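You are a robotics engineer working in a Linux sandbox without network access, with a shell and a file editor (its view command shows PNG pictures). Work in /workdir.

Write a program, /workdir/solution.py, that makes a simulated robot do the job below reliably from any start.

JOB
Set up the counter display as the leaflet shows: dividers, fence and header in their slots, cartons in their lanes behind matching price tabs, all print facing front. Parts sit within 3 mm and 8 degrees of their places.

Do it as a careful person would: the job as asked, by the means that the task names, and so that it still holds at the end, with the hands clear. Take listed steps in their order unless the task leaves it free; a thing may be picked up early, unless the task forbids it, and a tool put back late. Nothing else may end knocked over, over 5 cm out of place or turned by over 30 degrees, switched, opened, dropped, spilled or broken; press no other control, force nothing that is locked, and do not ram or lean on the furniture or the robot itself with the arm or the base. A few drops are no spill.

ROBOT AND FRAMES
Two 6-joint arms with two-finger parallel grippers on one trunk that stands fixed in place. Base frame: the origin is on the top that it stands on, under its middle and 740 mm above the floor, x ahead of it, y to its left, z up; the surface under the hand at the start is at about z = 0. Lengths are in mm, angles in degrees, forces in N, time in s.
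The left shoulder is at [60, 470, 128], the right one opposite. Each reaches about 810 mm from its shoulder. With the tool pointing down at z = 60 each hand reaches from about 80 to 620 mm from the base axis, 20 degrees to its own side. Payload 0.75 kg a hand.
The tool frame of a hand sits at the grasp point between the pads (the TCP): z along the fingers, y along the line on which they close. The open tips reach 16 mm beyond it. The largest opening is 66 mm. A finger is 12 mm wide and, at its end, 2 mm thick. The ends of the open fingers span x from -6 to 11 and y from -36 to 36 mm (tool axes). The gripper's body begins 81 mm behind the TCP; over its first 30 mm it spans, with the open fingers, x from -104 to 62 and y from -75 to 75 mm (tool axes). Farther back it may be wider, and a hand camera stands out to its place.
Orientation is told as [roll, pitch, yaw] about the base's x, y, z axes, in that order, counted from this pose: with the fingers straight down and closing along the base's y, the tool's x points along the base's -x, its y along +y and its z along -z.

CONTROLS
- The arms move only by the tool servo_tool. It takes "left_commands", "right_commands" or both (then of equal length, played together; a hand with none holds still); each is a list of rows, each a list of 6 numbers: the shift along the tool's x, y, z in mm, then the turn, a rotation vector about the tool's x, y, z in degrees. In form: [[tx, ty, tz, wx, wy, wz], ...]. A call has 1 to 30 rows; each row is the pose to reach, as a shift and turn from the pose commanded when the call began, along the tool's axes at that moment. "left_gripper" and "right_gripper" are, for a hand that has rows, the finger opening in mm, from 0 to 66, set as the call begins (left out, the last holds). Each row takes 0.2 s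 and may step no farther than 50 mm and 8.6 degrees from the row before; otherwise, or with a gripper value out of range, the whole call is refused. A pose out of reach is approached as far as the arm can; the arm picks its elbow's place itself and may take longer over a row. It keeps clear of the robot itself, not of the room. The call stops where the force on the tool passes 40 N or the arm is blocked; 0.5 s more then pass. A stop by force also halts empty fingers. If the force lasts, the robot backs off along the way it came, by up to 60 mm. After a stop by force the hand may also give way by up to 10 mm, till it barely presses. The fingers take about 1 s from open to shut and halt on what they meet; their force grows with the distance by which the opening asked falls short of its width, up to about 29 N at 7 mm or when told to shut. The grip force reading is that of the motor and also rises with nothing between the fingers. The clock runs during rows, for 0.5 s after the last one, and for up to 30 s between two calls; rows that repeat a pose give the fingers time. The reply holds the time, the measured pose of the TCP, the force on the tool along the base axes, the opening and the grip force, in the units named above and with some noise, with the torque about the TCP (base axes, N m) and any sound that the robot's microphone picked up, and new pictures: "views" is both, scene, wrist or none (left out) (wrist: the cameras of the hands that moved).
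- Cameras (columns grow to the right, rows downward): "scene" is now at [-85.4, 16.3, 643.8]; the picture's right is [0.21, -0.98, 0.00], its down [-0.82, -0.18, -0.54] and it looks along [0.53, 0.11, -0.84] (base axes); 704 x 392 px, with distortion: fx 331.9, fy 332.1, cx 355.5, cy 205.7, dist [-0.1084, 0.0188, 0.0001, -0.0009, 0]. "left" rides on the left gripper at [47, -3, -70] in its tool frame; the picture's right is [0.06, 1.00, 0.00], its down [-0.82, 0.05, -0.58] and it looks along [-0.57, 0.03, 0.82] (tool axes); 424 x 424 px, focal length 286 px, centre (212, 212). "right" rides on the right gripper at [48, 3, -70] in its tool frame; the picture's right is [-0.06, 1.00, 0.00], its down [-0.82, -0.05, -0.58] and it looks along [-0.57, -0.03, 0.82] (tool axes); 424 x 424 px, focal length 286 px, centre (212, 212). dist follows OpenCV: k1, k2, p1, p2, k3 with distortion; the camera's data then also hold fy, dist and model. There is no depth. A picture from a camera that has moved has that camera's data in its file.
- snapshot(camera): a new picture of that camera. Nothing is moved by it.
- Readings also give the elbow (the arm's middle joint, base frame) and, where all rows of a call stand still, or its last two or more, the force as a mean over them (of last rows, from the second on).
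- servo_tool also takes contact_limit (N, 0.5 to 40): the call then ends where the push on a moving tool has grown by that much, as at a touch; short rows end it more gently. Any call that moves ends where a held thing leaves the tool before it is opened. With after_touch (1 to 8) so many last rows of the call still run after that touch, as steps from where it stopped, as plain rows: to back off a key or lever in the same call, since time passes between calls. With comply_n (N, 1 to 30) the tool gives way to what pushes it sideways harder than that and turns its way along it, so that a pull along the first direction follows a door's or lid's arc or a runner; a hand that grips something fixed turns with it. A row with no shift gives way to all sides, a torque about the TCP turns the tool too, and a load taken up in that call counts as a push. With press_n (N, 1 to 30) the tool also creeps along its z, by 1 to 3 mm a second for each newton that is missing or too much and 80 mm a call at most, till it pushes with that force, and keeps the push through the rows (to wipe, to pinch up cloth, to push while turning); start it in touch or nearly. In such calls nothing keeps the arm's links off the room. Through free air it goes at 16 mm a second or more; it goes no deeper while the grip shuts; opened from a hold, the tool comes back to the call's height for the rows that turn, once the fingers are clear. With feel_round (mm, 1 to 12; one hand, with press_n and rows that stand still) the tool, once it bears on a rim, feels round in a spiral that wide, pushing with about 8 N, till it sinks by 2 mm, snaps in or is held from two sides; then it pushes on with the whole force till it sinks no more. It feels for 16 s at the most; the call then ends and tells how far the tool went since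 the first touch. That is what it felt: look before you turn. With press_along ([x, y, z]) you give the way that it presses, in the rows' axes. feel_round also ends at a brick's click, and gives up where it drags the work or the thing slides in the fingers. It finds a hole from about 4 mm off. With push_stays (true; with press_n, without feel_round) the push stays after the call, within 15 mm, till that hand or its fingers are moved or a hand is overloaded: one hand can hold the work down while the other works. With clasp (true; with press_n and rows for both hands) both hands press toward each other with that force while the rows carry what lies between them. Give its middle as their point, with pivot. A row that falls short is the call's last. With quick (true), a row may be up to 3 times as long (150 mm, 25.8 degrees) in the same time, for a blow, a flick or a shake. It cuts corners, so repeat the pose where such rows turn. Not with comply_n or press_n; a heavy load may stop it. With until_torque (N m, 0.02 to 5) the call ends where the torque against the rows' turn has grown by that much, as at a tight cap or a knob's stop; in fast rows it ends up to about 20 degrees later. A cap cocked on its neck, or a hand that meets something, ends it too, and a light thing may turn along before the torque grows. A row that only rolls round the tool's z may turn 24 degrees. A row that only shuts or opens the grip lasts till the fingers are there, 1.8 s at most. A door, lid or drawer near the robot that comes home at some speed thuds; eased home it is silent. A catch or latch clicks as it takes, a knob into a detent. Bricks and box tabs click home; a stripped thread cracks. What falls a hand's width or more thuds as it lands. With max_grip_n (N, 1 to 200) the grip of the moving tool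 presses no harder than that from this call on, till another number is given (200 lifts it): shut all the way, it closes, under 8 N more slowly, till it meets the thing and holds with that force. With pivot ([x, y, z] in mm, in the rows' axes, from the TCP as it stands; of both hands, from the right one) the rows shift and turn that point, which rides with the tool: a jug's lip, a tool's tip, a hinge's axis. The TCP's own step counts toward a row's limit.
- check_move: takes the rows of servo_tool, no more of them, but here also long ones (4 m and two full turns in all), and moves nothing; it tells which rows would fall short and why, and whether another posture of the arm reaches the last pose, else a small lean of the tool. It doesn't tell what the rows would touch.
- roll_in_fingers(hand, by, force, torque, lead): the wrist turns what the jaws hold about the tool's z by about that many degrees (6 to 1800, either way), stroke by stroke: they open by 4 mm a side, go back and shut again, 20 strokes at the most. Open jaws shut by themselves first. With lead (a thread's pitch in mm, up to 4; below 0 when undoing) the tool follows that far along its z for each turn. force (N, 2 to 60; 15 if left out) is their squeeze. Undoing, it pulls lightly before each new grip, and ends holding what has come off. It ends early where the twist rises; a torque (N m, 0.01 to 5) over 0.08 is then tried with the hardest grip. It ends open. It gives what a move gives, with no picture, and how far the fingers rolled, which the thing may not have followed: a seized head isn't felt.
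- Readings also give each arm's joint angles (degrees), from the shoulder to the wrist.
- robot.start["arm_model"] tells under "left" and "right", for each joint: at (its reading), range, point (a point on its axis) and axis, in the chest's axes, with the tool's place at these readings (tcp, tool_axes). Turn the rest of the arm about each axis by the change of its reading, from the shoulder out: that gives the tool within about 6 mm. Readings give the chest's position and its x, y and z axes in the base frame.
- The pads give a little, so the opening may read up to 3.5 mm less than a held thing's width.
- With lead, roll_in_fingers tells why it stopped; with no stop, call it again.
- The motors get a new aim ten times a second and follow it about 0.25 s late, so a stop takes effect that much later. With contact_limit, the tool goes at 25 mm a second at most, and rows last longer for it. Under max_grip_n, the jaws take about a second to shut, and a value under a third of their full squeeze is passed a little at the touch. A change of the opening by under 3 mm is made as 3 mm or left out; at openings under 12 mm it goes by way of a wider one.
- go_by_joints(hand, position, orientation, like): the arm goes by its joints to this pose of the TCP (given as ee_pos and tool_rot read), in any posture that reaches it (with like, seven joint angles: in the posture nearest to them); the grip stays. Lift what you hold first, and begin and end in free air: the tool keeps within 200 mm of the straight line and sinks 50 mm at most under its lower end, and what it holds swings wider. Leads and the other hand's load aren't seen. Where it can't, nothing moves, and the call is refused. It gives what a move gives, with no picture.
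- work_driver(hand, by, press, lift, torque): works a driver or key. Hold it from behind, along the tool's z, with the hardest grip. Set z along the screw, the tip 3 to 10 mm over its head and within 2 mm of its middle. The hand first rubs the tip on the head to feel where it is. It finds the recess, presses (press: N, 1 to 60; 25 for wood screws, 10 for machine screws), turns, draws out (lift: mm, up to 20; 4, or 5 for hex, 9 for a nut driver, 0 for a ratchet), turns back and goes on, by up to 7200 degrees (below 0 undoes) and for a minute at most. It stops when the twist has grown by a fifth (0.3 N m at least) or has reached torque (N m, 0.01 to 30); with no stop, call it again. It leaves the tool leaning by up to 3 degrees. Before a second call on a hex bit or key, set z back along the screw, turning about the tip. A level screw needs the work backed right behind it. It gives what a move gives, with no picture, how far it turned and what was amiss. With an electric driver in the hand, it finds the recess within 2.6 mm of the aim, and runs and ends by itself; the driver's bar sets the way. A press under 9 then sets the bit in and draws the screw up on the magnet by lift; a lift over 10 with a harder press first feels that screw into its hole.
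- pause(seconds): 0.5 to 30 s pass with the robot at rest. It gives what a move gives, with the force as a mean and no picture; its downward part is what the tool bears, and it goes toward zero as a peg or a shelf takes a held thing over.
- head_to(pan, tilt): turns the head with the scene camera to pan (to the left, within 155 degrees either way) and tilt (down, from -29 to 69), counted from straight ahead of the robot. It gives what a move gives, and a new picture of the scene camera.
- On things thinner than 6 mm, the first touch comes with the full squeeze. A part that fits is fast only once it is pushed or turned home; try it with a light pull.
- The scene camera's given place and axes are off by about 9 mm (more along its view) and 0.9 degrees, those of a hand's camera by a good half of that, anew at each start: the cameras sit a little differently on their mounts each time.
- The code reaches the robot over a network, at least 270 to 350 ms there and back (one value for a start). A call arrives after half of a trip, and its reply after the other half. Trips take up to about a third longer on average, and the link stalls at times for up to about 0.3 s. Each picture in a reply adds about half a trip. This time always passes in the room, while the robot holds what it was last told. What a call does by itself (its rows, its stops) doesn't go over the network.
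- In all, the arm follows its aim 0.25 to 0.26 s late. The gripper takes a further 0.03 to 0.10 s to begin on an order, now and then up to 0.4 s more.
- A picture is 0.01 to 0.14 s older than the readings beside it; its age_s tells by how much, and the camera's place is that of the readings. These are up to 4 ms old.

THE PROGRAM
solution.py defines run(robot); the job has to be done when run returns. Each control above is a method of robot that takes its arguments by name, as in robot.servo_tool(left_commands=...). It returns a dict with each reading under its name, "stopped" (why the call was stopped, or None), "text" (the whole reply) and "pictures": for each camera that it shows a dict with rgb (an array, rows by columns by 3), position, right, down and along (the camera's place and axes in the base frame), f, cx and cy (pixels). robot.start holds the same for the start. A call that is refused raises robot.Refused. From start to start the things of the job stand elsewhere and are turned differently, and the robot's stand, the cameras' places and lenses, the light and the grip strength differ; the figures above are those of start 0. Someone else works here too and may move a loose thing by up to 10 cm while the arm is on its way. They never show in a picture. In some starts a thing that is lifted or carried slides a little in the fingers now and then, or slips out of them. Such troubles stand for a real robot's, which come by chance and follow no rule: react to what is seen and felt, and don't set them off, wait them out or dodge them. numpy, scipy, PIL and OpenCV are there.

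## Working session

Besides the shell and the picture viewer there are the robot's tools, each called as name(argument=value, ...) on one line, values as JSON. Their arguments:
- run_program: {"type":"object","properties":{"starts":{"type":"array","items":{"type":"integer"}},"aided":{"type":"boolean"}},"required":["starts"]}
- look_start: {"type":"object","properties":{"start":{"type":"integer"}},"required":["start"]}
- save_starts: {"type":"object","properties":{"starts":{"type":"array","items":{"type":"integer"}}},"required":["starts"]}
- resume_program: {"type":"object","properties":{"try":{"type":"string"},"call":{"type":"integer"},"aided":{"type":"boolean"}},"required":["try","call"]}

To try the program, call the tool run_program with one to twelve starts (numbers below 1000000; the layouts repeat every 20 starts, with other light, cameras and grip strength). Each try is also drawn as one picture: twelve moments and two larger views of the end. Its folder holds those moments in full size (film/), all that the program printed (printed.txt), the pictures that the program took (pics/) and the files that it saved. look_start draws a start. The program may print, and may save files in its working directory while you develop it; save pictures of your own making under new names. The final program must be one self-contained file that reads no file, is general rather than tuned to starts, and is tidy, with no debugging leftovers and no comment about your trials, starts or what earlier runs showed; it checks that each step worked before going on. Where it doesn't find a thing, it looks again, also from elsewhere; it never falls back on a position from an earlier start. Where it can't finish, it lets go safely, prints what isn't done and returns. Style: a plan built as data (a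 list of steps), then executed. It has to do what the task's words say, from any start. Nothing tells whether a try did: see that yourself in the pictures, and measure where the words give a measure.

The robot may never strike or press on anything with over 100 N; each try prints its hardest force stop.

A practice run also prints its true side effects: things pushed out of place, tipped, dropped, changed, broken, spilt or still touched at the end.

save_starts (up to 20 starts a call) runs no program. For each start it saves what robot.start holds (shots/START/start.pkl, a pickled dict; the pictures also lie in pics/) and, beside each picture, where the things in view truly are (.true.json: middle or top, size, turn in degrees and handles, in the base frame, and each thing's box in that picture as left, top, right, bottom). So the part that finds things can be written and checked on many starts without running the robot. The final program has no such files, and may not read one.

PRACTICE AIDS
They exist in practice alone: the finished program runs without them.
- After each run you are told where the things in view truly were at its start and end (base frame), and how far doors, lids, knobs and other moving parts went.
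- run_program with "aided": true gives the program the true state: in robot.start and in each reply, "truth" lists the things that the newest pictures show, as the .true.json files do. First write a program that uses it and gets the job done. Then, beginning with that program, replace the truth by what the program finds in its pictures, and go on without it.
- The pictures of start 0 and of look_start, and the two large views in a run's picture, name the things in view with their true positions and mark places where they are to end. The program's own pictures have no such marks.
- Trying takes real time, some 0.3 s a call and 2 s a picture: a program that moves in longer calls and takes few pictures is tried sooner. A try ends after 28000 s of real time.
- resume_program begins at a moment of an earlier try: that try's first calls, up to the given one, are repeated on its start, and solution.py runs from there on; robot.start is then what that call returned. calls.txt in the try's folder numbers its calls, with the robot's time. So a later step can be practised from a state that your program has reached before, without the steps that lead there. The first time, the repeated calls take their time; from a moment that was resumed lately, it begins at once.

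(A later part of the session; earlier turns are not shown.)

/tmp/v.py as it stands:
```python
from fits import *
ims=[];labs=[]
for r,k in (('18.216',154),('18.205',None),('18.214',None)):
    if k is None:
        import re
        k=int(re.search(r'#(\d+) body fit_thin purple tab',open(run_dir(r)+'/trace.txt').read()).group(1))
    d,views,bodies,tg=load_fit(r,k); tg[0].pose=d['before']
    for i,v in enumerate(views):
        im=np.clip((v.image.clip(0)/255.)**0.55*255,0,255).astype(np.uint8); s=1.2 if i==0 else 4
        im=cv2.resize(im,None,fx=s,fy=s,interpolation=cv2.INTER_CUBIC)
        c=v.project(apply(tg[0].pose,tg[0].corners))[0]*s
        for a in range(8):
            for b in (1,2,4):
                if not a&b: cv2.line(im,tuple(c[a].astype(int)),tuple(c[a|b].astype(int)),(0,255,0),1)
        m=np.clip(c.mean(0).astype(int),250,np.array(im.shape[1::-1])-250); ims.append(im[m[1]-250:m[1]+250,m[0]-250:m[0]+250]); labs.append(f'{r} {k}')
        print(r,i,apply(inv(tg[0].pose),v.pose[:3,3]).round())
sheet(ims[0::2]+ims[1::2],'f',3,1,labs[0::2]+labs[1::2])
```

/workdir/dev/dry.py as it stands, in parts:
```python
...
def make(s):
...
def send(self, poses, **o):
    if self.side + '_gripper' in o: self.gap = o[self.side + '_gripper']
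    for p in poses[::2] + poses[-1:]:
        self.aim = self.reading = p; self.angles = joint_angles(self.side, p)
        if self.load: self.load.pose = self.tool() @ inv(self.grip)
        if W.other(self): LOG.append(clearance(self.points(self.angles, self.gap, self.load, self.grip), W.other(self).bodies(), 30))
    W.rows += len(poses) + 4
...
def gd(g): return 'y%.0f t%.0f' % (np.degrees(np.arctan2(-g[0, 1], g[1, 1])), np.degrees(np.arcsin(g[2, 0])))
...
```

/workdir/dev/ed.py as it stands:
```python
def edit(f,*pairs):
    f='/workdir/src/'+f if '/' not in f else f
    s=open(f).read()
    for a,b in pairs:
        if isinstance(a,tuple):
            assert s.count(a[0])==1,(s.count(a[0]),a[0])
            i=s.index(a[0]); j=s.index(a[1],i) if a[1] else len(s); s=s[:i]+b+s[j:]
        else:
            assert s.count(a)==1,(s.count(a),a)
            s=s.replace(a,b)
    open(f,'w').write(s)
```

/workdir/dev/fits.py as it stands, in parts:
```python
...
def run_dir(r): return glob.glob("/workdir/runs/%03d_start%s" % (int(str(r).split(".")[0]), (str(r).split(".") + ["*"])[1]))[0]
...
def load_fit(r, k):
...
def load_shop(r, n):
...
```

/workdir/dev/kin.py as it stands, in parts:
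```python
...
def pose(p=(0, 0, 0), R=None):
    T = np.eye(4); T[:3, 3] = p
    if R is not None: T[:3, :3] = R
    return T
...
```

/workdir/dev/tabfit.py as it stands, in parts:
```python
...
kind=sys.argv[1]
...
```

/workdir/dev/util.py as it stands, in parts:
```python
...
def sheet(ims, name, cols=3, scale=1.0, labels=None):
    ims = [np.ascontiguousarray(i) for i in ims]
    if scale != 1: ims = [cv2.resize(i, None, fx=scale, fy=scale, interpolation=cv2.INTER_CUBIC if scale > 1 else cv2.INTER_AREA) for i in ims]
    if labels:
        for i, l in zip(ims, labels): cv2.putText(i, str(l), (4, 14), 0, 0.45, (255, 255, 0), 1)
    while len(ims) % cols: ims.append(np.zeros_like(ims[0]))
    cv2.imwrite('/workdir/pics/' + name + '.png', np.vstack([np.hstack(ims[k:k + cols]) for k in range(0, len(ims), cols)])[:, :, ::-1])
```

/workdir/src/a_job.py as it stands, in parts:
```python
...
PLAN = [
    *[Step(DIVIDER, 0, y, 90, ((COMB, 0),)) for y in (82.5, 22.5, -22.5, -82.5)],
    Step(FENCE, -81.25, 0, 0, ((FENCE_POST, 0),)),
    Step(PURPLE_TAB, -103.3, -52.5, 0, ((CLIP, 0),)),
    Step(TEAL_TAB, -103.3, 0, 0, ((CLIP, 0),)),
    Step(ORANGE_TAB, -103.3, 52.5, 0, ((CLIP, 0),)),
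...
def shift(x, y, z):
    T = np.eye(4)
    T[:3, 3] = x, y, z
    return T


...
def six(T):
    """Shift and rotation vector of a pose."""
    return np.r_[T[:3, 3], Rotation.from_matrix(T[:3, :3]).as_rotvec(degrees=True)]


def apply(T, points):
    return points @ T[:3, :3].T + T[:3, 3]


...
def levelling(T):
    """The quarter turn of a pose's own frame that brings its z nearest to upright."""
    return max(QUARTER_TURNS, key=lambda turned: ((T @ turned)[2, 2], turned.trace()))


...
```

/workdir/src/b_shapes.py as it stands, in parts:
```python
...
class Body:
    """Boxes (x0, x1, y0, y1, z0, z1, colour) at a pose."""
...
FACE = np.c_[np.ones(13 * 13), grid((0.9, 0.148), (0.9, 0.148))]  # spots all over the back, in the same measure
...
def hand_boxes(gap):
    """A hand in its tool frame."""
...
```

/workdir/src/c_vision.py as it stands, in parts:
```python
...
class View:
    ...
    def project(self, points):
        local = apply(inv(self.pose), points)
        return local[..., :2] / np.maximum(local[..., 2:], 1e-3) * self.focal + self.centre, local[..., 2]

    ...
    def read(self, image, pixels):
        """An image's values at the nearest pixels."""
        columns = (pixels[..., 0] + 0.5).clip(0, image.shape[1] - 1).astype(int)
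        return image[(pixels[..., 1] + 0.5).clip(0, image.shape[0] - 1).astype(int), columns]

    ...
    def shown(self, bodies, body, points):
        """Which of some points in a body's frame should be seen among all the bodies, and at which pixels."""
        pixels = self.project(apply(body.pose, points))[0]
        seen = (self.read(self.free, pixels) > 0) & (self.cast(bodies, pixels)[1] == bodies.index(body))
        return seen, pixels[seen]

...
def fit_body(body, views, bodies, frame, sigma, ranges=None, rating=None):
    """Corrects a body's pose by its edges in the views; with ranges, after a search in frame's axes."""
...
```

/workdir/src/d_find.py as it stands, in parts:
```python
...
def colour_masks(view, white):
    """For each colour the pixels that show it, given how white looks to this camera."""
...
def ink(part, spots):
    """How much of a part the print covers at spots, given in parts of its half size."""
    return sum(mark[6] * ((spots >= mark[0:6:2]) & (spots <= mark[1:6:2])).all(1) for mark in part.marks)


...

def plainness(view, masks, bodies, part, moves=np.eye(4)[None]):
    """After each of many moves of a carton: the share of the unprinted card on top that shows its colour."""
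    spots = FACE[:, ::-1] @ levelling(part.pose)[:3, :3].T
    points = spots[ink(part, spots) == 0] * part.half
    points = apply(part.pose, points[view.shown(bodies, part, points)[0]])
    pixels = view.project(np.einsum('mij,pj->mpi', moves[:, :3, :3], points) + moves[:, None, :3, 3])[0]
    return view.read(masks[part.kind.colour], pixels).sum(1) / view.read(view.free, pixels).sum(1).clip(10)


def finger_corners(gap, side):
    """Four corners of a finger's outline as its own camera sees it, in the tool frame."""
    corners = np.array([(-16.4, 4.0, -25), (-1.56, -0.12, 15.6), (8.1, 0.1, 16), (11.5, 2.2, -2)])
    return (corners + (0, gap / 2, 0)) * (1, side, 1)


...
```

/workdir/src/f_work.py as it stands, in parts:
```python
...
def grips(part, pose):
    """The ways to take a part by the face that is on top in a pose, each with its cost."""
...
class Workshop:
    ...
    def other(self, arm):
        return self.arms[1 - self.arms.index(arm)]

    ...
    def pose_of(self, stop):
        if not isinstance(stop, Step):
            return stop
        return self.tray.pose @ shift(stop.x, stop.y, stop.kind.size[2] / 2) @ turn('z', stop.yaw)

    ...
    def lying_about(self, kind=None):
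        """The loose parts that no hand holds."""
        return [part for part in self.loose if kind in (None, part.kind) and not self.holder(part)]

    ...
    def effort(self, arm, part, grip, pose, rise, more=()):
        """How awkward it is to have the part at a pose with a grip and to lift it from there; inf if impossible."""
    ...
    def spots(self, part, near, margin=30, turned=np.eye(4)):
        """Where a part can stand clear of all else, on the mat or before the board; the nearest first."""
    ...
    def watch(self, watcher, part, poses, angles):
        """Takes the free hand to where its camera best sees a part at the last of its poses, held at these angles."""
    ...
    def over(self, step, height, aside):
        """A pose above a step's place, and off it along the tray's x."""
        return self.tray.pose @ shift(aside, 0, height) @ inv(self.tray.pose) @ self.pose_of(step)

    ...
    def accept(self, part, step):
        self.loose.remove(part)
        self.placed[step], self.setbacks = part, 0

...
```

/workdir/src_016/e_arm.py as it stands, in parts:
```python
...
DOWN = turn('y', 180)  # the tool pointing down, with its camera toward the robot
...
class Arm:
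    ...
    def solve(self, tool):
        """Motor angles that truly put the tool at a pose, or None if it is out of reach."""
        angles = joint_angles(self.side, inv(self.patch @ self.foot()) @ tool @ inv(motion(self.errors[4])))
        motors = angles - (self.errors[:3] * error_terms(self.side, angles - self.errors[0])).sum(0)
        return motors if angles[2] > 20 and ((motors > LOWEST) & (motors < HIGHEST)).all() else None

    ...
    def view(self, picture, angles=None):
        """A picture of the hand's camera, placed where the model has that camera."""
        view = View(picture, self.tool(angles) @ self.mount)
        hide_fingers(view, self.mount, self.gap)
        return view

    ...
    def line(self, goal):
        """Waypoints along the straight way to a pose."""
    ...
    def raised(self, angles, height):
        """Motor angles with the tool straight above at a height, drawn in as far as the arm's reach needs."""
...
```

View /workdir/pics/f.png

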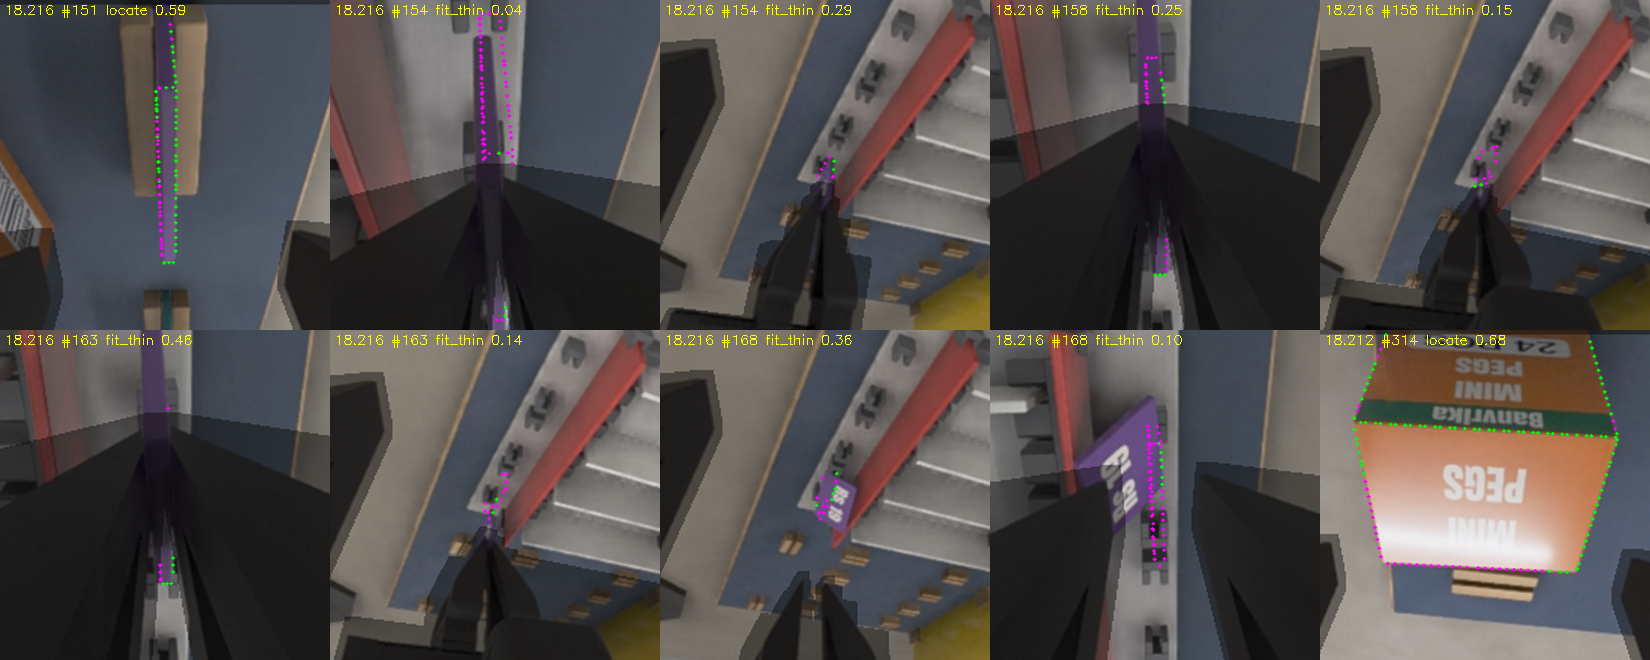

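```bash
cd /workdir/dev && cp /tmp/v.py v.py && python v.py
```

```text
18.216 0 [  2. -51.  53.]
18.216 1 [-69. 250. 163.]
18.205 0 [-5. 68. 72.]
18.205 1 [-167. -202.   91.]
18.214 0 [-1. 64. 68.]
18.214 1 [-175. -213.  206.]
```

View /workdir/pics/f.png

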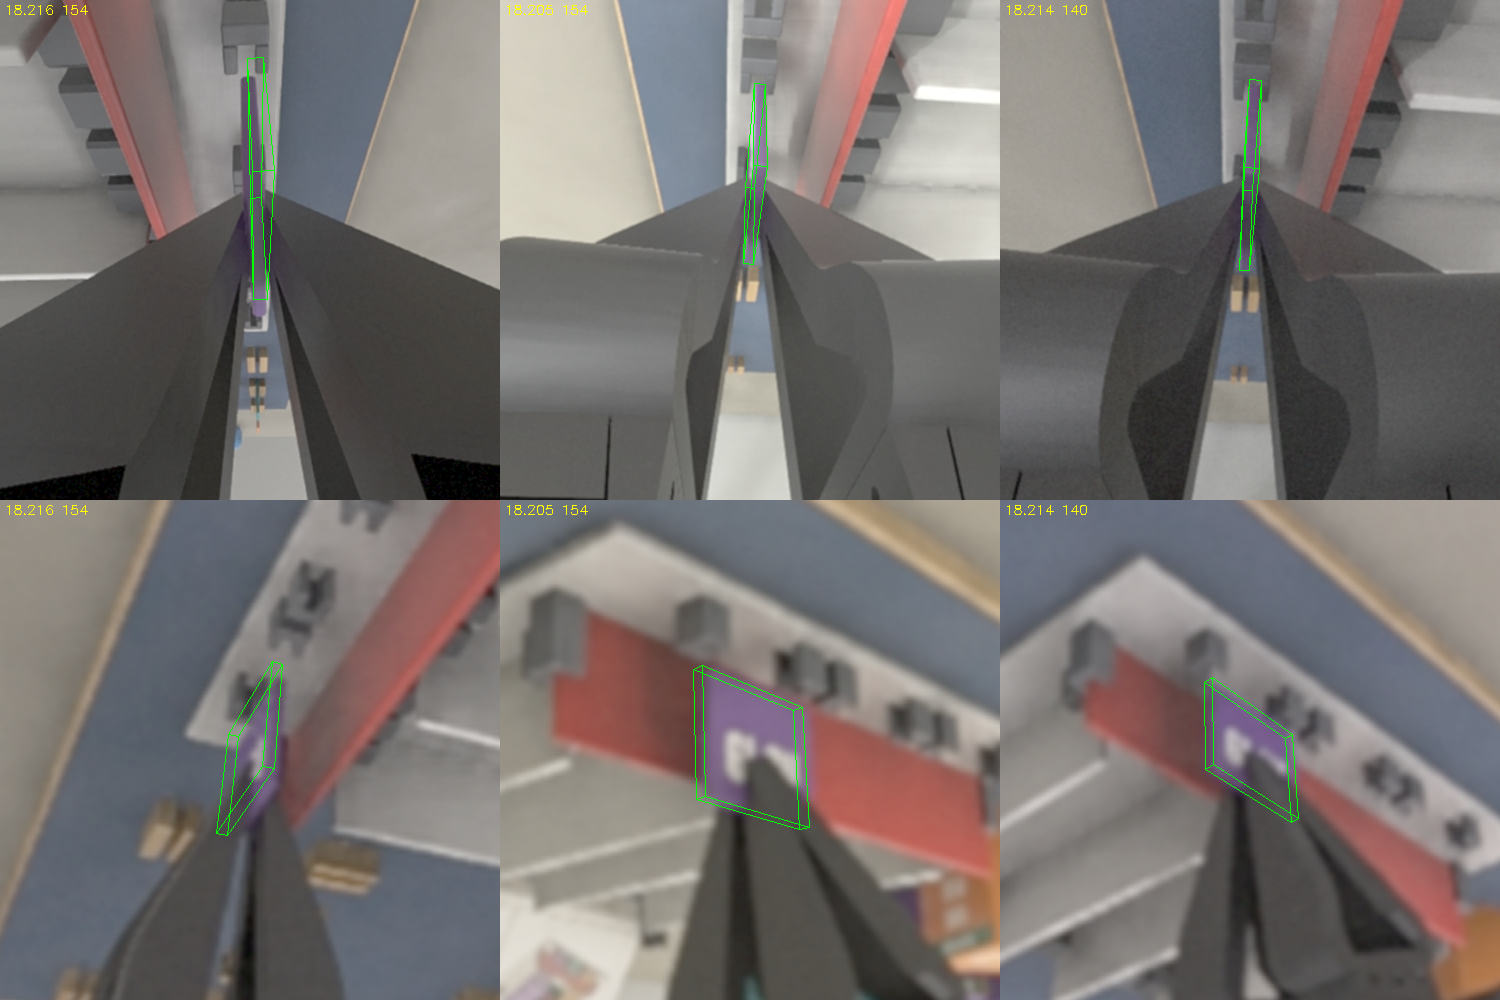

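```bash
cd /workdir/dev && cat > shares.py <<'EOF'
import re,glob,sys,collections,numpy as np
R=collections.defaultdict(list)
for f in sorted(sum((glob.glob('/workdir/runs/%03d_*/trace.txt'%int(r)) for r in sys.argv[1:]),[])):
    seq=[];arm=None
    def flush():
        global seq
        if seq: R[(seq[0][1],arm)].append((f[14:26],[round(s[2],2) for s in seq]))
        seq=[]
    for l in open(f):
        m=re.match(r'\[(\d+) .*body fit_thin ([a-z ]+) ([\d.]+) (\d+)',l)
        if m:
            n=int(m[1]); s=float(m[3])
            if seq and seq[-1][0]==n: seq[-1][2]=max(seq[-1][2],s)
            else: seq.append([n,m[2],s])
        elif 'PICKED' in l: flush(); arm=l.split()[-3]
    flush()
for k,v in sorted(R.items()):
    first=sorted(s[0] for _,s in v); mid=sorted(min(s[1:-1]) for _,s in v if len(s)>2); last=sorted(s[-1] for _,s in v)
    print(k,len(v),'first',first[:3],np.median(first).round(2),'mid',mid[:3],np.median(mid).round(2),'last',last[:3],np.median(last).round(2))
EOF
python shares.py 17 18
cat > watchopt.py <<'EOF'
from dry import *
import dry
W=dry.W=make(int(sys.argv[1])); W.rows=0; W.ready=True
for a in W.arms: a.send([shift(260, -420 * a.inward, 240) @ DOWN])
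for n,st in enumerate(PLAN[:8]):
    p=W.lying_about(st.kind)[-1]; p.rack=None
    if n>=5:
      for arm in W.arms:
        best=None
        for grip,cost in grips(p,W.pose_of(st)):
            c=cost+W.effort(arm,p,grip,W.pose_of(st),60)
            if best is None or c<best[0]: best=c,grip
        grip=best[1]; poses=[W.over(st,h,0) for h in (85,0,18.7)]; angles=[arm.raised(arm.solve(poses[2]@grip),(q@grip)[2,3]) for q in poses]
        w=W.other(arm); W.travel=lambda a,g,**k: print(p.kind.name,arm.side,gd(grip),'cam',apply(inv(poses[-1]),(g@a.mount)[:3,3]).round())
        W.watch(w,p,poses,angles)
    p.pose=W.pose_of(st); W.accept(p,st)
EOF
for l in 0 16 12 13; do echo L$l; python watchopt.py $l; done
```

```text
('divider', 'left') 3 first [0.39, 0.7, 0.8] 0.7 mid [0.33, 0.69, 0.86] 0.69 last [0.92, 0.93, 0.93] 0.93
('divider', 'right') 66 first [0.62, 0.62, 0.68] 0.86 mid [0.68, 0.69, 0.7] 0.88 last [0.77, 0.86, 0.87] 0.97
('fence', 'left') 4 first [0.68, 0.75, 0.79] 0.77 mid [0.61, 0.63, 0.66] 0.64 last [0.52, 0.53, 0.56] 0.55
('fence', 'right') 15 first [0.46, 0.52, 0.64] 0.77 mid [0.45, 0.6, 0.61] 0.67 last [0.38, 0.44, 0.48] 0.57
('header', 'right') 11 first [0.58, 0.63, 0.66] 0.73 mid [0.51, 0.56, 0.6] 0.69 last [0.81, 0.82, 0.83] 0.86
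('orange tab', 'left') 12 first [0.32, 0.39, 0.39] 0.56 mid [0.18, 0.27, 0.29] 0.37 last [0.47, 0.55, 0.59] 0.62
('orange tab', 'right') 5 first [0.61, 0.62, 0.74] 0.74 mid [0.53, 0.55, 0.59] 0.59 last [0.48, 0.6, 0.64] 0.64
('purple tab', 'left') 10 first [0.51, 0.52, 0.57] 0.62 mid [0.23, 0.38, 0.38] 0.44 last [0.55, 0.59, 0.6] 0.64
('purple tab', 'right') 7 first [0.31, 0.58, 0.63] 0.66 mid [0.32, 0.35, 0.41] 0.56 last [0.19, 0.52, 0.53] 0.55
('teal tab', 'left') 12 first [0.44, 0.46, 0.53] 0.6 mid [0.33, 0.34, 0.36] 0.39 last [0.4, 0.53, 0.56] 0.58
('teal tab', 'right') 3 first [0.62, 0.67, 0.68] 0.67 mid [0.44, 0.45, 0.51] 0.45 last [0.48, 0.51, 0.62] 0.51
L0
purple tab left y-90 t-0 cam [-173. -209.  201.]
purple tab right y90 t-0 cam [-165.  232.   95.]
teal tab left y-90 t-0 cam [-173. -224.  201.]
teal tab right y90 t-0 cam [-174.  224.  201.]
orange tab left y-90 t-0 cam [-173. -240.  201.]
orange tab right y90 t-10 cam [-174.  208.  201.]
L16
purple tab left y-90 t-20 cam [-132. -159.  273.]
purple tab right y90 t-0 cam [-203.  274.  115.]
teal tab left y-90 t-10 cam [-164. -216.   95.]
teal tab right y90 t-0 cam [-174.  224.  201.]
orange tab left y-90 t-0 cam [-173. -240.  201.]
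orange tab right y90 t-0 cam [-174.  208.  201.]
L12
purple tab left y90 t-0 cam [-110.   -1.  158.]
purple tab right y90 t-0 cam [-78. 286.  95.]
teal tab left y-90 t-20 cam [-182. -108.  272.]
teal tab right y90 t-0 cam [-84. 281. 201.]
orange tab left y-90 t-10 cam [-132. -190.  272.]
orange tab right y90 t-0 cam [-202.  243.  116.]
L13
purple tab left y-90 t-10 cam [-173. -208.  202.]
purple tab right y90 t-0 cam [-164.  232.   96.]
teal tab left y-90 t-0 cam [-173. -224.  202.]
teal tab right y90 t-0 cam [-174.  224.  202.]
orange tab left y-90 t-0 cam [-173. -240.  202.]
orange tab right y90 t-10 cam [-174.  208.  202.]
```

```bash
cd /workdir/dev && cat ../src/c_vision.py | sed -n 1,175p
```

```text
# -------------------------------------------------------------------------------------------------------- seeing

# Samples along edges as a camera should see them: their places in the room and in the picture, the direction
# across the edge, and the change of the colour's logarithm in that direction (a unit vector, and its size).
Edges = namedtuple('Edges', 'points pixels across change contrast')
GRAINS = (1.5, 0.8, 0.4)  # mm between the samples of a print, from coarse to fine
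DARK = 14  # added to a brightness before its logarithm is taken
Fit = namedtuple('Fit', 'share count information')  # share of the samples that met an edge, and how many did


class View:
    """A picture and the pose of its camera (x right, y down, z along the view)."""

    def __init__(self, picture, pose):
        self.pose = pose
        self.focal = np.array([picture['f'], picture.get('fy', picture['f'])])
        self.centre = np.array([picture['cx'], picture['cy']]) - 0.5
        rgb = np.asarray(picture['rgb'])
        self.free = np.zeros(rgb.shape[:2], np.uint8)  # pixels that show the room
        self.free[3:-3, 3:-3] = 1
        if 'dist' in picture:
            lens = np.array([[self.focal[0], 0, self.centre[0]], [0, self.focal[1], self.centre[1]], [0, 0, 1]])
            rgb = cv2.undistort(rgb, lens, np.array(picture['dist'], float))
        self.image = cv2.GaussianBlur(rgb.astype(np.float32), (0, 0), 0.6)

    @lru_cache(maxsize=8)
    def softened(self, grain):
        """The picture's brightness, blurred to suit samples that lie grain mm apart close to the camera."""
        return cv2.GaussianBlur(self.image.sum(2).astype(float), (0, 0), 2 * grain)

    def project(self, points):
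        local = apply(inv(self.pose), points)
        return local[..., :2] / np.maximum(local[..., 2:], 1e-3) * self.focal + self.centre, local[..., 2]

    def rays(self, pixels):
        return np.c_[(pixels - self.centre) / self.focal, np.ones(len(pixels))] @ self.pose[:3, :3].T

    def at_height(self, pixel, z):
        ray = self.rays(np.array([pixel], float))[0]
        return self.pose[:3, 3] + ray * (z - self.pose[2, 3]) / min(ray[2], -1e-3)

    def read(self, image, pixels):
        """An image's values at the nearest pixels."""
        columns = (pixels[..., 0] + 0.5).clip(0, image.shape[1] - 1).astype(int)
        return image[(pixels[..., 1] + 0.5).clip(0, image.shape[0] - 1).astype(int), columns]

    def cast(self, bodies, pixels):
        """What should show at these pixels: depth, body, box, colour, and how far the face looks up."""
        rays, n = self.rays(pixels), len(pixels)
        depth, owner, boxes, facing = np.full(n, np.inf), np.full(n, -1), np.zeros(n, int), np.ones(n)
        colour = np.tile(np.array(COLOURS['table'], float), (n, 1))
        for index, body in enumerate(bodies):
            far, box, normal = body.cast(self.pose[:3, 3], rays)
            hit = far < depth
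            depth[hit], owner[hit], boxes[hit], facing[hit] = far[hit], index, box[hit], normal[hit].clip(0)
            colour[hit] = body.colours[box[hit]]
        return depth, owner, boxes, colour, facing

    def shown(self, bodies, body, points):
        """Which of some points in a body's frame should be seen among all the bodies, and at which pixels."""
        pixels = self.project(apply(body.pose, points))[0]
        seen = (self.read(self.free, pixels) > 0) & (self.cast(bodies, pixels)[1] == bodies.index(body))
        return seen, pixels[seen]

    def edges(self, bodies, wanted, spacing=5.0):
        """The edges of the wanted bodies that should be seen among all the bodies."""
        rows = []
        for body in wanted:
            rims = body.rims
            toward = apply(inv(body.pose), self.pose[:3, 3]) - rims[:, :3]
            rims = rims[((rims[:, 6:9] * toward).sum(1) > 0) | ((rims[:, 9:12] * toward).sum(1) > 0)]
            points = apply(body.pose, rims[:, :3])
            pixels, depth = self.project(points)
            along = self.project(points + rims[:, 3:6] @ body.pose[:3, :3].T)[0] - pixels
            length = norm(along, axis=1) + 1e-9
            keep = (depth > 15) & (self.read(self.free, pixels) > 0)
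            keep &= rims[:, 13] * length > 1.2 * norm(rims[:, 3:6], axis=1)
            dense = np.where(rims[:, 14] < 0.3 * rims[:, 14].max(initial=0), 2, 1)  # short edges count double
            keep &= np.diff(np.floor(np.cumsum(length * keep * dense) / spacing), prepend=0) > 0
            rows.append(np.c_[points, pixels, along[:, 1] / length, -along[:, 0] / length, depth,
                              np.full(len(rims), bodies.index(body)), rims[:, 12]][keep])
        rows = np.vstack(rows)
        n, pixels, across = len(rows), rows[:, 3:5], rows[:, 5:7]
        seen = self.cast(bodies, np.vstack([pixels, pixels - 1.3 * across, pixels + 1.3 * across]))
        depth, owner, box, colour, facing = (values.reshape(3, n, *values.shape[1:]) for values in seen)
        own = (owner == rows[:, 8]) & (box == rows[:, 9])
        shade = np.where(colour[..., 2] > 180, 0.75, 0.56)  # of a side face against a top face
        before, after = np.log(colour * (shade + (1 - shade) * facing)[..., None] + DARK)[1:]
        size = norm(after - before, axis=1)
        # Between faces of one colour, only the rim of a top face can be relied on.
        sure = (colour[1] != colour[2]).any(1) | np.where(facing[1] > facing[2], own[1], own[2])
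        keep = (depth[0] > rows[:, 7] - 0.4) & (own[1] | own[2]) & sure & (size > 0.3)
        return Edges(rows[keep, :3], pixels[keep], across[keep], (after - before)[keep] / size[keep, None], size[keep])

    def steps(self, edges, reach):
        """For each sample, the four likeliest colour steps within reach across it: offsets and merits."""
        if not len(edges.points):
            return np.zeros((0, 4)), np.zeros((0, 4))
        offsets = np.arange(-reach - 2, reach + 2.1, 0.5)
        line = edges.pixels[:, None] + offsets[:, None] * edges.across[:, None]
        along = edges.across[:, None, ::-1] * [1.2, -1.2]
        profile = sum(cv2.remap(self.image, (line + k * along).astype(np.float32), None, cv2.INTER_CUBIC,
                                borderMode=cv2.BORDER_REPLICATE) for k in (-1, 0, 1)).clip(0) / 3
        rise = ((profile[:, 2:] - profile[:, :-2]) * edges.change[:, None]).sum(2)
        a, b, c = rise[:, 1:-3], rise[:, 2:-2], rise[:, 3:-1]
        peak = (b > a) & (b >= c) & (b > 2.5) & (self.read(self.free, line[:, 3:-3]) > 0)
        where = offsets[3:-3] + 0.25 * (a - c) / np.minimum(a - 2 * b + c, -1e-6)
        jump = np.log((profile[:, 6:] + DARK) / (profile[:, :-6] + DARK))
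        size = (jump * edges.change[:, None]).sum(2)
        likeness = size / (norm(jump, axis=2) + 1e-6)
        merit = peak * (1.8 * size / edges.contrast[:, None]).clip(0, 1) * likeness.clip(0, 1) ** 2
        tint = (edges.change - edges.change.mean(1, keepdims=True)) * edges.contrast[:, None]  # shadows have none
        merit *= ((2.5 * (jump * tint[:, None]).sum(2) + 0.03) / ((tint ** 2).sum(1, keepdims=True) + 0.03)).clip(0, 1)
        best = np.argsort(-merit, axis=1)[:, :4]
        return np.take_along_axis(where * peak, best, 1), np.take_along_axis(merit, best, 1)

    def slopes(self, edges, frame):
        """Pixels by which each sample moves across its edge, per mm and degree of the edges in a frame's axes."""
        local, across = apply(inv(self.pose), edges.points), edges.across * self.focal
        pull = np.c_[across, -(across * local[:, :2]).sum(1) / local[:, 2]] / local[:, 2:]
        pull = pull @ self.pose[:3, :3].T @ frame[:3, :3]
        return np.c_[pull, np.radians(np.cross(apply(inv(frame), edges.points), pull))]

    def scores(self, edges, moves, blur):
        """How well the edges suit the picture after each of many moves."""
        soft = cv2.GaussianBlur(np.log(self.image + DARK), (0, 0), blur)
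        gradient = np.dstack([np.gradient(soft, axis=1), np.gradient(soft, axis=0)]) * self.free[..., None] * 3.4 * blur
        weights = np.c_[edges.change * edges.across[:, :1], edges.change * edges.across[:, 1:]]
        weights = (weights / edges.contrast[:, None]).astype(np.float32)
        cameras = (inv(self.pose) @ moves)[:, :3].astype(np.float32)
        total = np.zeros(len(moves))
        for i in range(0, len(weights), 1 + len(weights) // 250):
            local = cameras @ np.append(edges.points[i], 1).astype(np.float32)
            pixels = local[:, :2] / np.maximum(local[:, 2:], 1) * self.focal + self.centre
            total += (self.read(gradient, pixels) @ weights[i]).clip(-0.3, 1)
        return total


def align(views, edges_in, move, frame, sigma, reaches=(8, 4, 2, 2), done=np.eye(4)):
    """Brings edges onto the pictures. move(D) moves them by D; sigma is how far off they may be, in frame's axes."""
    prior = np.diag(1 / np.array(sigma, float) ** 2)
    for reach in reaches:
        edges = [edges_in(view) for view in views]
        slopes = np.vstack([view.slopes(e, frame) for view, e in zip(views, edges)])
        where, merit = map(np.vstack, zip(*[view.steps(e, reach) for view, e in zip(views, edges)]))
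        so_far, step = six(inv(frame) @ done @ frame), np.zeros(6)
        for width in np.geomspace(0.6 * reach, max(0.6, 0.2 * reach), 6):
            votes = merit * np.exp(-0.5 * ((where - (slopes @ step)[:, None]) / width) ** 2)
            total = votes.sum(1)
            weight = total / (total + 0.15) * merit.max(1) / max(width, 1) ** 2
            information = (slopes.T * weight) @ slopes
            pull = slopes.T @ (weight * (votes * where).sum(1) / (total + 1e-9))
            step = np.linalg.solve(information + prior, pull - prior @ so_far)
        change = frame @ motion(step) @ inv(frame)
        move(change)
        done = change @ done
    count = int((total > 0.25).sum())
    return Fit(count / max(len(total), 1), count, information)


def search(views, edges_in, frame, ranges, blur=2.2, rating=None):
    """The move, out of a grid in frame's axes, after which the edges suit the views best; a rating weights them."""
    moves = frame @ motion(grid(*ranges)) @ inv(frame)
    scores = sum(view.scores(edges_in(view), moves, blur) for view in views)
    return moves[(scores * rating(moves) if rating else scores).argmax()]


def fit_camera(view, bodies, wanted, frame, sigma, ranges=None):
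    """Corrects a view's pose by the wanted bodies; with ranges, after a search in the camera's own axes."""
    def edges_in(seen):
        return seen.edges(bodies, wanted)

    def move(change):
        view.pose = inv(change) @ view.pose
```

```bash
cd /workdir/dev && sed -n 1,23p fits.py; cat > cover.py <<'EOF'
from fits import *
import re
def cover(view,masks,bodies,part):
    side=np.sign(apply(inv(part.pose),view.pose[:3,3])[0]); spots=FACE*(side,1,1)
    px=view.shown(bodies,part,spots[ink(part,spots)==0]*part.half)[1]
    return view.read(masks[part.kind.colour],px).mean() if len(px) else -1,len(px)
out=[]
for d0 in sorted(sum((glob.glob('/workdir/runs/%03d_*'%int(r)) for r in sys.argv[1:]),[])):
    r='%d.%s'%(int(d0[14:17]),d0.split('start')[1]); last=None
    shops=sorted(int(f.split('shop')[1][:-4]) for f in glob.glob(d0+'/shop*.pkl')); w=load_shop(r,shops[-1]); whites={a.side:a.white for a in w.arms}
    for l in open(d0+'/trace.txt'):
        if 'PICKED' in l: arm=l.split()[-3]; stage=0
        m=re.match(r'\[(\d+) .*#(\d+) body fit_thin ([a-z ]+) ([\d.]+) (\d+)',l)
        if m and m[3]!='divider' and m[1]!=last:
            last=m[1]; d,views,bodies,tg=load_fit(r,int(m[2])); chk=d['args'][1]==(2,2,2,2,2,2)
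            v=views[0 if chk else 1]; c,n=cover(v,colour_masks(v,whites['left' if arm=='right' else 'right']),bodies,tg[0])
            cam=apply(inv(tg[0].pose),v.pose[:3,3]); out.append((m[3],'check' if chk else 'first' if not stage else 'mid',round(c,2),n,float(m[4]),r,m[2],round(abs(cam[0])/norm(cam),2))); stage=1
import collections
G=collections.defaultdict(list)
for o in out: G[o[:2]].append(o[2:])
for k,v in sorted(G.items()):
    v.sort(); print(k,len(v),'med',np.median([x[0] for x in v]),' '.join('%.2f(n%d s%.2f %s:%s a%.2f)'%x for x in v[:3]))
EOF
python cover.py 17 18
```

```text
from lib import *
def run_dir(r): return glob.glob("/workdir/runs/%03d_start%s" % (int(str(r).split(".")[0]), (str(r).split(".") + ["*"])[1]))[0]
OLD = {(150,146,130):'table',(62,80,106):'mat',(160,122,75):'wood',(215,215,208):'white',(86,90,92):'grey',(48,48,46):'black'}
OLD = {k: COLOURS[v] for k, v in OLD.items()}
def tags(r): return [(int(m[0]), m[1], m[2]) for m in __import__('re').findall(r'#(\d+) (?:cam|body) (\w+) (.*)', open(run_dir(r) + '/trace.txt').read())]
def pics(r, side, n=99):
    out = []
    for f in sorted(glob.glob(run_dir(r) + f'/pics/*_{side}.json'))[1:n + 1]:
        p = json.load(open(f)); p['rgb'] = cv2.imread(f[:-4] + 'png')[..., ::-1]; out.append(p)
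    return out
def load_fit(r, k):
    d = pickle.load(open(f'{run_dir(r)}/fits/{k:03d}.pkl', 'rb'))
    views = []
    for v in d['views']:
        V = View.__new__(View); V.pose, V.focal, V.centre = v['pose'], v['focal'], v['centre']
        V.image = cv2.imdecode(v['png'], 1).astype(np.float32); V.free = np.unpackbits(v['free'])[:V.image[..., 0].size].reshape(V.image.shape[:2]); views.append(V)
    bodies = []
    for b in d['bodies']:
        if b['kind']: B = Part([k for k in SURVEY_ORDER if k.name == b['kind']][0], b['pose'])
        else:
            B = Body.__new__(Body); B.low, B.high, B.colours, B.pose = b['low'], b['high'], np.array([OLD.get(tuple(c), c) for c in b['colours']], float), b['pose']
        bodies.append(B)
    return d, views, bodies, [bodies[i] for i in d['target']]Traceback (most recent call last):
  File "/workdir/dev/cover.py", line 16, in <module>
    v=views[0 if chk else 1]; c,n=cover(v,colour_masks(v,whites['left' if arm=='right' else 'right']),bodies,tg[0])
                                  ~~~~~^^^^^^^^^^^^^^^^^^^^^^^^^^^^^^^^^^^^^^^^^^^^^^^^^^^^^^^^^^^^^^^^^^^^^^^^^^^^
  File "/workdir/dev/cover.py", line 5, in cover
    px=view.shown(bodies,part,spots[ink(part,spots)==0]*part.half)[1]
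       ~~~~~~~~~~^^^^^^^^^^^^^^^^^^^^^^^^^^^^^^^^^^^^^^^^^^^^^^^^^
  File "main", line 334, in shown
  File "main", line 321, in cast
  File "main", line 308, in rays
    res = self.concatenate(tuple(objs), axis=axis)
ValueError: all the input arrays must have same number of dimensions, but the array at index 0 has 3 dimension(s) and the array at index 1 has 2 dimension(s)
```

```bash
cd /workdir/dev && python - <<'EOF'
from ed import edit
edit('d_find.py',("""    return sum(mark[6] * ((spots >= mark[0:6:2]) & (spots <= mark[1:6:2])).all(1) for mark in part.marks)
""","""    covers = (mark[6] * ((spots >= mark[0:6:2]) & (spots <= mark[1:6:2])).all(1) for mark in part.marks)
    return sum(covers, np.zeros(len(spots)))
"""))
EOF
python cover.py 17 18
```

```text
('fence', 'check') 19 med 0.98 0.95(n164 s0.60 17.182:156 a0.58) 0.96(n156 s0.52 17.180:167 a0.50) 0.96(n169 s0.38 18.204:155 a0.58)
('fence', 'first') 19 med 1.0 1.00(n126 s0.68 17.181:111 a0.51) 1.00(n135 s0.75 17.193:128 a0.54) 1.00(n135 s0.79 17.180:150 a0.50)
('fence', 'mid') 58 med 1.0 0.93(n147 s0.66 17.182:150 a0.58) 0.94(n130 s0.63 17.193:139 a0.52) 0.94(n144 s0.79 18.204:149 a0.57)
('header', 'check') 11 med 0.86 0.77(n62 s0.81 18.213:380 a0.43) 0.80(n66 s0.91 18.205:378 a0.44) 0.83(n66 s0.84 18.204:443 a0.43)
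('header', 'first') 11 med 0.97 0.94(n102 s0.68 18.211:352 a0.47) 0.94(n105 s0.81 18.204:403 a0.45) 0.95(n95 s0.57 18.201:340 a0.73)
('header', 'mid') 52 med 0.97 0.81(n59 s0.51 18.213:373 a0.44) 0.83(n66 s0.69 18.204:437 a0.43) 0.85(n66 s0.74 18.218:385 a0.45)
('orange tab', 'check') 17 med 0.95 0.41(n90 s0.81 18.200:192 a0.24) 0.82(n92 s0.71 17.183:248 a0.28) 0.85(n97 s0.60 18.213:205 a0.48)
('orange tab', 'first') 17 med 1.0 0.79(n62 s0.71 18.200:173 a0.28) 0.86(n69 s0.62 17.183:236 a0.27) 0.87(n53 s0.35 18.214:183 a0.49)
('orange tab', 'mid') 38 med 0.975 0.69(n35 s0.65 18.200:188 a0.27) 0.71(n35 s0.29 18.213:195 a0.48) 0.72(n29 s0.35 18.213:200 a0.48)
('purple tab', 'check') 17 med 0.97 0.92(n106 s0.47 18.212:185 a0.37) 0.95(n105 s0.60 18.204:206 a0.59) 0.95(n105 s0.71 18.213:153 a0.81)
('purple tab', 'first') 17 med 1.0 0.75(n56 s0.09 18.216:154 a0.23) 0.97(n60 s0.73 18.212:167 a0.38) 0.99(n75 s0.66 17.193:163 a0.55)
('purple tab', 'mid') 37 med 1.0 0.00(n83 s0.32 18.216:163 a0.22) 0.30(n94 s0.21 18.216:158 a0.23) 0.68(n50 s0.64 18.212:181 a0.37)
('teal tab', 'check') 15 med 0.98 0.94(n106 s0.60 18.200:165 a0.56) 0.96(n105 s0.53 18.213:183 a0.46) 0.96(n109 s0.59 18.211:164 a0.67)
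('teal tab', 'first') 15 med 0.99 0.88(n75 s0.53 18.200:151 a0.58) 0.90(n52 s0.47 18.213:160 a0.51) 0.93(n59 s0.58 17.182:236 a0.71)
('teal tab', 'mid') 36 med 1.0 0.78(n50 s0.41 18.213:169 a0.50) 0.89(n55 s0.44 18.209:189 a0.52) 0.90(n20 s0.50 17.180:239 a0.50)
```

```bash
cd /workdir/dev && sed -n 175,232p ../src/c_vision.py | sed -n 8,26p; python - <<'EOF'
from ed import edit
edit('d_find.py',(('def plainness(view','def finger_corners'),'''def plainness(view, masks, bodies, part, moves=np.eye(4)[None]):
    """After each of many moves: the share of a carton's bare top, or a thin part's bare face, that shows its colour."""
    spots = FACE[:, ::-1] @ levelling(part.pose)[:3, :3].T
    if part.thin:
        spots = FACE * (np.sign(apply(inv(part.pose), view.pose[:3, 3])[0]), 1, 1)
    points = spots[ink(part, spots) == 0] * part.half
    points = apply(part.pose, points[view.shown(bodies, part, points)[0]])
    pixels = view.project(np.einsum('mij,pj->mpi', moves[:, :3, :3], points) + moves[:, None, :3, 3])[0]
    return view.read(masks[part.kind.colour], pixels).sum(1) / view.read(view.free, pixels).sum(1).clip(10)


'''))
EOF
cat > wide.py <<'EOF'
from fits import *
for a in sys.argv[1:]:
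    r,ks=a.split(':'); d0=run_dir(r)
    shops=sorted(int(f.split('shop')[1][:-4]) for f in glob.glob(d0+'/shop*.pkl')); w=load_shop(r,shops[-1])
    for k in ks.split(','):
        d,views,bodies,tg=load_fit(r,int(k)); p=tg[0]; frame=d['args'][0]
        watcher=[a for a in w.arms if (a.side=='left')==(views[1].pose[1,3]>views[0].pose[1,3])][0]
        rating=partial(plainness,views[1],colour_masks(views[1],watcher.white),bodies,p)
        for name,vs,sig,rg,rt in (('near',views,(4, 0.7, 3, 0.2, 3, 0.3),None,None),('wide',views,(10, 0.7, 10, 0.2, 10, 0.3),((16, 1.3), 0, (16, 1.3), 0, (24, 1.5), 0),None),('rated',views,(10, 0.7, 10, 0.2, 10, 0.3),((16, 1.3), 0, (16, 1.3), 0, (24, 1.5), 0),lambda m: rating(m)**2),('rated36',views,(10, 0.7, 10, 0.2, 10, 0.3),((16, 1.3), 0, (16, 1.3), 0, (40, 2), 0),lambda m: rating(m)**2)):
            p.pose=d['before']; t=time.time(); f=fit_body(p,vs,bodies,frame,sig,rg,rt)
            print(r,k,name,'%.2f %d cover %.2f'%(f.share,f.count,rating()[0]),six(inv(frame)@p.pose@inv(d['before'])@frame).round(1),'%.1fs'%(time.time()-t))
EOF
python wide.py 18.216:154,158 18.213:195 18.214:183
```

```text
    """Corrects a body's pose by its edges in the views; with ranges, after a search in frame's axes."""
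    def edges_in(view):
        return view.edges(bodies, [body], 3.5)

    def move(change):
        body.pose = change @ body.pose

    jump = search(views, edges_in, frame, ranges, rating=rating) if ranges else np.eye(4)
    move(jump)
    return align(views, edges_in, move, frame, sigma, (6, 4, 2, 2), jump)


def top_print(view, part, pose, grain):
    """The print on a part's top as a view shows it for a pose of the part: details of about grain mm, normalised."""
    xs, ys = (np.arange(2 - half, half - 2, grain) for half in part.half[:2])
    points = np.dstack([*np.meshgrid(xs, ys), np.full((len(ys), len(xs)), part.half[2])])
    pixels = view.project(apply(pose, points))[0]
    image = ndimage.map_coordinates(view.softened(grain), pixels.T[::-1], order=1, mode='nearest')
    detail = (image - cv2.GaussianBlur(image, (0, 0), 3)) * np.outer(np.hanning(len(xs)), np.hanning(len(ys))) ** 0.5
18.216 154 near 0.06 5 cover 0.69 [ 0.5  0.  -1.8  0.  -1.7  0. ] 0.1s
18.216 154 wide 0.30 21 cover 0.33 [ -7.   -0.1  11.1   0.  -22.1  -0.2] 0.2s
18.216 154 rated 0.09 10 cover 1.00 [  6.4  -0.5 -10.7  -0.   -1.7  -0. ] 0.6s
18.216 154 rated36 0.26 19 cover 0.91 [-10.9  -0.3  -2.1  -0.   -5.2   0. ] 0.6s
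18.216 158 near 0.21 11 cover 0.29 [-3.8 -0.   3.5  0.   0.5 -0.4] 0.0s
18.216 158 wide 0.32 12 cover 0.28 [-8.   0.8 12.1 -0.  -5.7 -0.1] 0.2s
18.216 158 rated 0.34 15 cover 0.32 [-7.4  0.6  6.6 -0.  -3.5 -0.1] 0.6s
18.216 158 rated36 0.07 5 cover 0.52 [ -3.8   0.1 -11.6   0.   -2.8  -0. ] 0.8s
18.213 195 near 0.31 13 cover 0.71 [-0.1 -0.   0.1  0.  -0.1 -0. ] 0.0s
18.213 195 wide 0.37 16 cover 0.88 [ 0.7  0.  -0.9  0.   1.1 -0.1] 0.1s
18.213 195 rated 0.44 15 cover 0.57 [-2.5 -0.2  3.1 -0.  -4.9 -0. ] 0.2s
18.213 195 rated36 0.39 14 cover 0.56 [-2.3 -0.2  2.9 -0.  -4.4 -0. ] 0.3s
18.214 183 near 0.39 20 cover 0.84 [-0.4 -0.1 -0.5 -0.   2.5  0. ] 0.0s
18.214 183 wide 0.39 20 cover 0.85 [-0.4 -0.1 -0.5 -0.   2.7  0. ] 0.1s
18.214 183 rated 0.40 21 cover 0.85 [-0.4 -0.1 -0.6 -0.   2.8  0. ] 0.4s
18.214 183 rated36 0.41 21 cover 0.91 [-0.3 -0.1 -0.9 -0.   3.4  0. ] 0.5s
```

```bash
cd /workdir/dev && cat > v.py <<'EOF'
from fits import *
ims=[];labs=[]
for k in (154,158,163):
    d,views,bodies,tg=load_fit('18.216',k); p=tg[0]; frame=d['args'][0]
    for i in (0,1):
        p.pose=d['before']; f=fit_body(p,[views[i]],bodies,frame,(10,5,10,3,10,3),((16,2),(6,1),(16,2),0,(30,3),0))
        print(k,i,'%.2f %d'%f[:2],six(inv(frame)@p.pose@inv(d['before'])@frame).round(1))
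    v=views[1]; s=6; im=cv2.resize(np.clip((v.image.clip(0)/255.)**0.6*255,0,255).astype(np.uint8),None,fx=s,fy=s,interpolation=cv2.INTER_CUBIC)
    H=Body(hand_boxes(2),frame)
    for lo,hi in list(zip(H.low,H.high))[:4]:
        c=(v.project(apply(frame,lo+(hi-lo)*np.array(list(itertools.product((0,1),repeat=3)))))[0]+0.5)*s
        for a in range(8):
            for b in (1,2,4):
                if not a&b: cv2.line(im,tuple(c[a].astype(int)),tuple(c[a|b].astype(int)),(0,255,0),1)
    m=(v.project(frame[:3,3])[0]*s).astype(int); ims.append(im[m[1]-250:m[1]+250,m[0]-250:m[0]+250]); labs.append(str(k))
sheet(ims,'f',3,1,labs)
EOF
python v.py
```

```text
154 0 0.73 38 [  1.6  -1.    1.2  -0.6 -10.7  -1.9]
154 1 0.89 8 [-0.2 -1.2 -2.9  0.1  2.9 -1.1]
158 0 0.56 20 [ 0.1 -0.  -0.2  0.3 -1.9 -3.5]
158 1 0.31 5 [ 4.9  2.6 -2.2 -1.4  2.  -0.4]
163 0 0.11 9 [-14.3  -1.6 -21.9  -1.1 -16.8  -2.8]
163 1 0.24 4 [-0.7  1.4  3.  -0.2  3.5 -1. ]
```

View /workdir/pics/f.png

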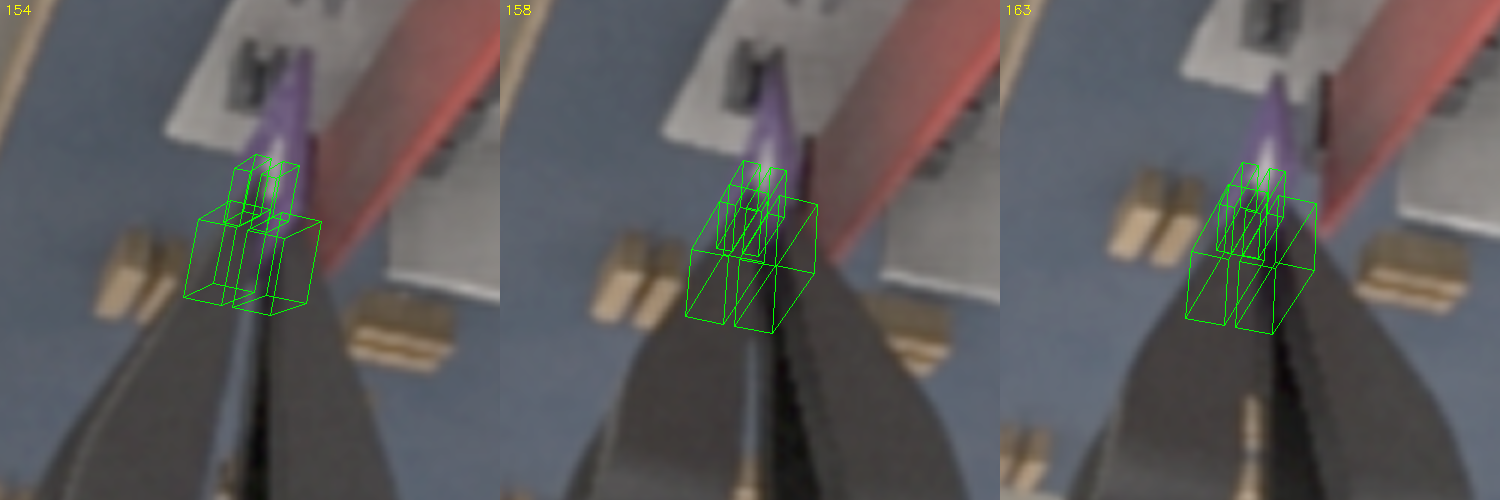

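```bash
cd /workdir/dev && cat > across.py <<'EOF'
from fits import *
import re
for d0 in sorted(sum((glob.glob('/workdir/runs/%03d_*'%int(r)) for r in sys.argv[1:]),[])):
    r='%d.%s'%(int(d0[14:17]),d0.split('start')[1]); out=[]
    for l in open(d0+'/trace.txt'):
        if 'PICKED' in l: arm=l.split()[-3]; stage=0
        m=re.match(r'\[(\d+) .*#(\d+) body fit_thin ([a-z ]+) ([\d.]+) (\d+)',l)
        if m and not stage and (m[3].endswith('tab') or m[3]=='fence'):
            stage=1; d,views,bodies,tg=load_fit(r,int(m[2])); p=tg[0]; frame=d['args'][0]; p.pose=d['before']
            f=fit_body(p,views,bodies,frame,(4,1.5,3,0.5,3,1.5),((4,2),(2.1,0.7),(4,2),0,(6,3),(2,1))); s=six(inv(frame)@p.pose@inv(d['before'])@frame)
            out.append('%s%s %.2f>%.2f y%.1f t%.1f'%(m[3][0],arm[0],float(m[4]),f.share,s[1],s[5]))
    print(r,' | '.join(out))
EOF
python across.py 18
```

```text
18.200 fr 0.74>0.74 y-0.1 t-0.1 | pl 0.57>0.68 y-0.4 t-0.0 | tl 0.53>0.65 y-0.3 t-0.2 | ol 0.71>0.69 y-0.4 t0.5
18.201 fr 0.64>0.63 y-0.0 t0.0 | pl 0.75>0.74 y0.0 t0.1 | tl 0.65>0.62 y-0.0 t0.3 | ol 0.56>0.57 y-0.1 t0.3
18.203 fr 0.46>0.45 y-0.0 t0.1 | pl 0.66>0.69 y-0.1 t-0.2 | tl 0.62>0.60 y-0.1 t0.0 | ol 0.61>0.59 y-0.2 t-0.1
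18.204 fr 0.82>0.81 y0.1 t0.3 | fr 0.80>0.76 y0.0 t0.2 | pl 0.56>0.62 y-0.4 t-0.2 | tl 0.46>0.44 y-0.4 t-0.0 | ol 0.32>0.30 y-0.5 t0.5
18.205 fr 0.80>0.79 y-0.1 t-0.3 | pl 0.63>0.67 y-0.7 t1.2 | tl 0.65>0.66 y-0.2 t0.3 | ol 0.56>0.58 y-0.2 t0.3
18.209 fr 0.69>0.68 y-0.1 t-0.2 | pl 0.49>0.50 y-0.1 t-0.4 | tl 0.44>0.45 y-0.2 t0.2 | ol 0.60>0.64 y-0.1 t0.2
18.211 fr 0.52>0.55 y0.0 t0.1 | pl 0.62>0.63 y0.8 t-1.7 | tl 0.64>0.72 y0.6 t-1.9 | ol 0.58>0.52 y0.1 t-0.4
18.212 fr 0.79>0.76 y-0.1 t0.1 | pr 0.73>0.73 y0.5 t-1.7 | tl 0.70>0.73 y0.1 t-0.4 | ol 0.50>0.51 y-0.3 t0.5
18.213 fr 0.76>0.77 y-0.1 t-0.2 | pl 0.79>0.73 y-0.4 t1.6 | tl 0.47>0.54 y-0.6 t2.1 | ol 0.35>0.56 y-0.6 t2.2
18.214 fr 0.81>0.77 y-0.1 t-0.3 | pl 0.63>0.61 y-0.2 t0.3 | tl 0.50>0.55 y-0.0 t-0.1 | ol 0.35>0.43 y-0.3 t0.4
18.216 fr 0.79>0.79 y-1.0 t-1.8 | pr 0.09>0.91 y-1.0 t-1.7
18.218 fr 0.77>0.76 y-0.1 t-0.1 | pl 0.52>0.55 y-0.2 t0.1 | tl 0.61>0.62 y-0.2 t0.1 | ol 0.49>0.49 y-0.3 t0.4
```

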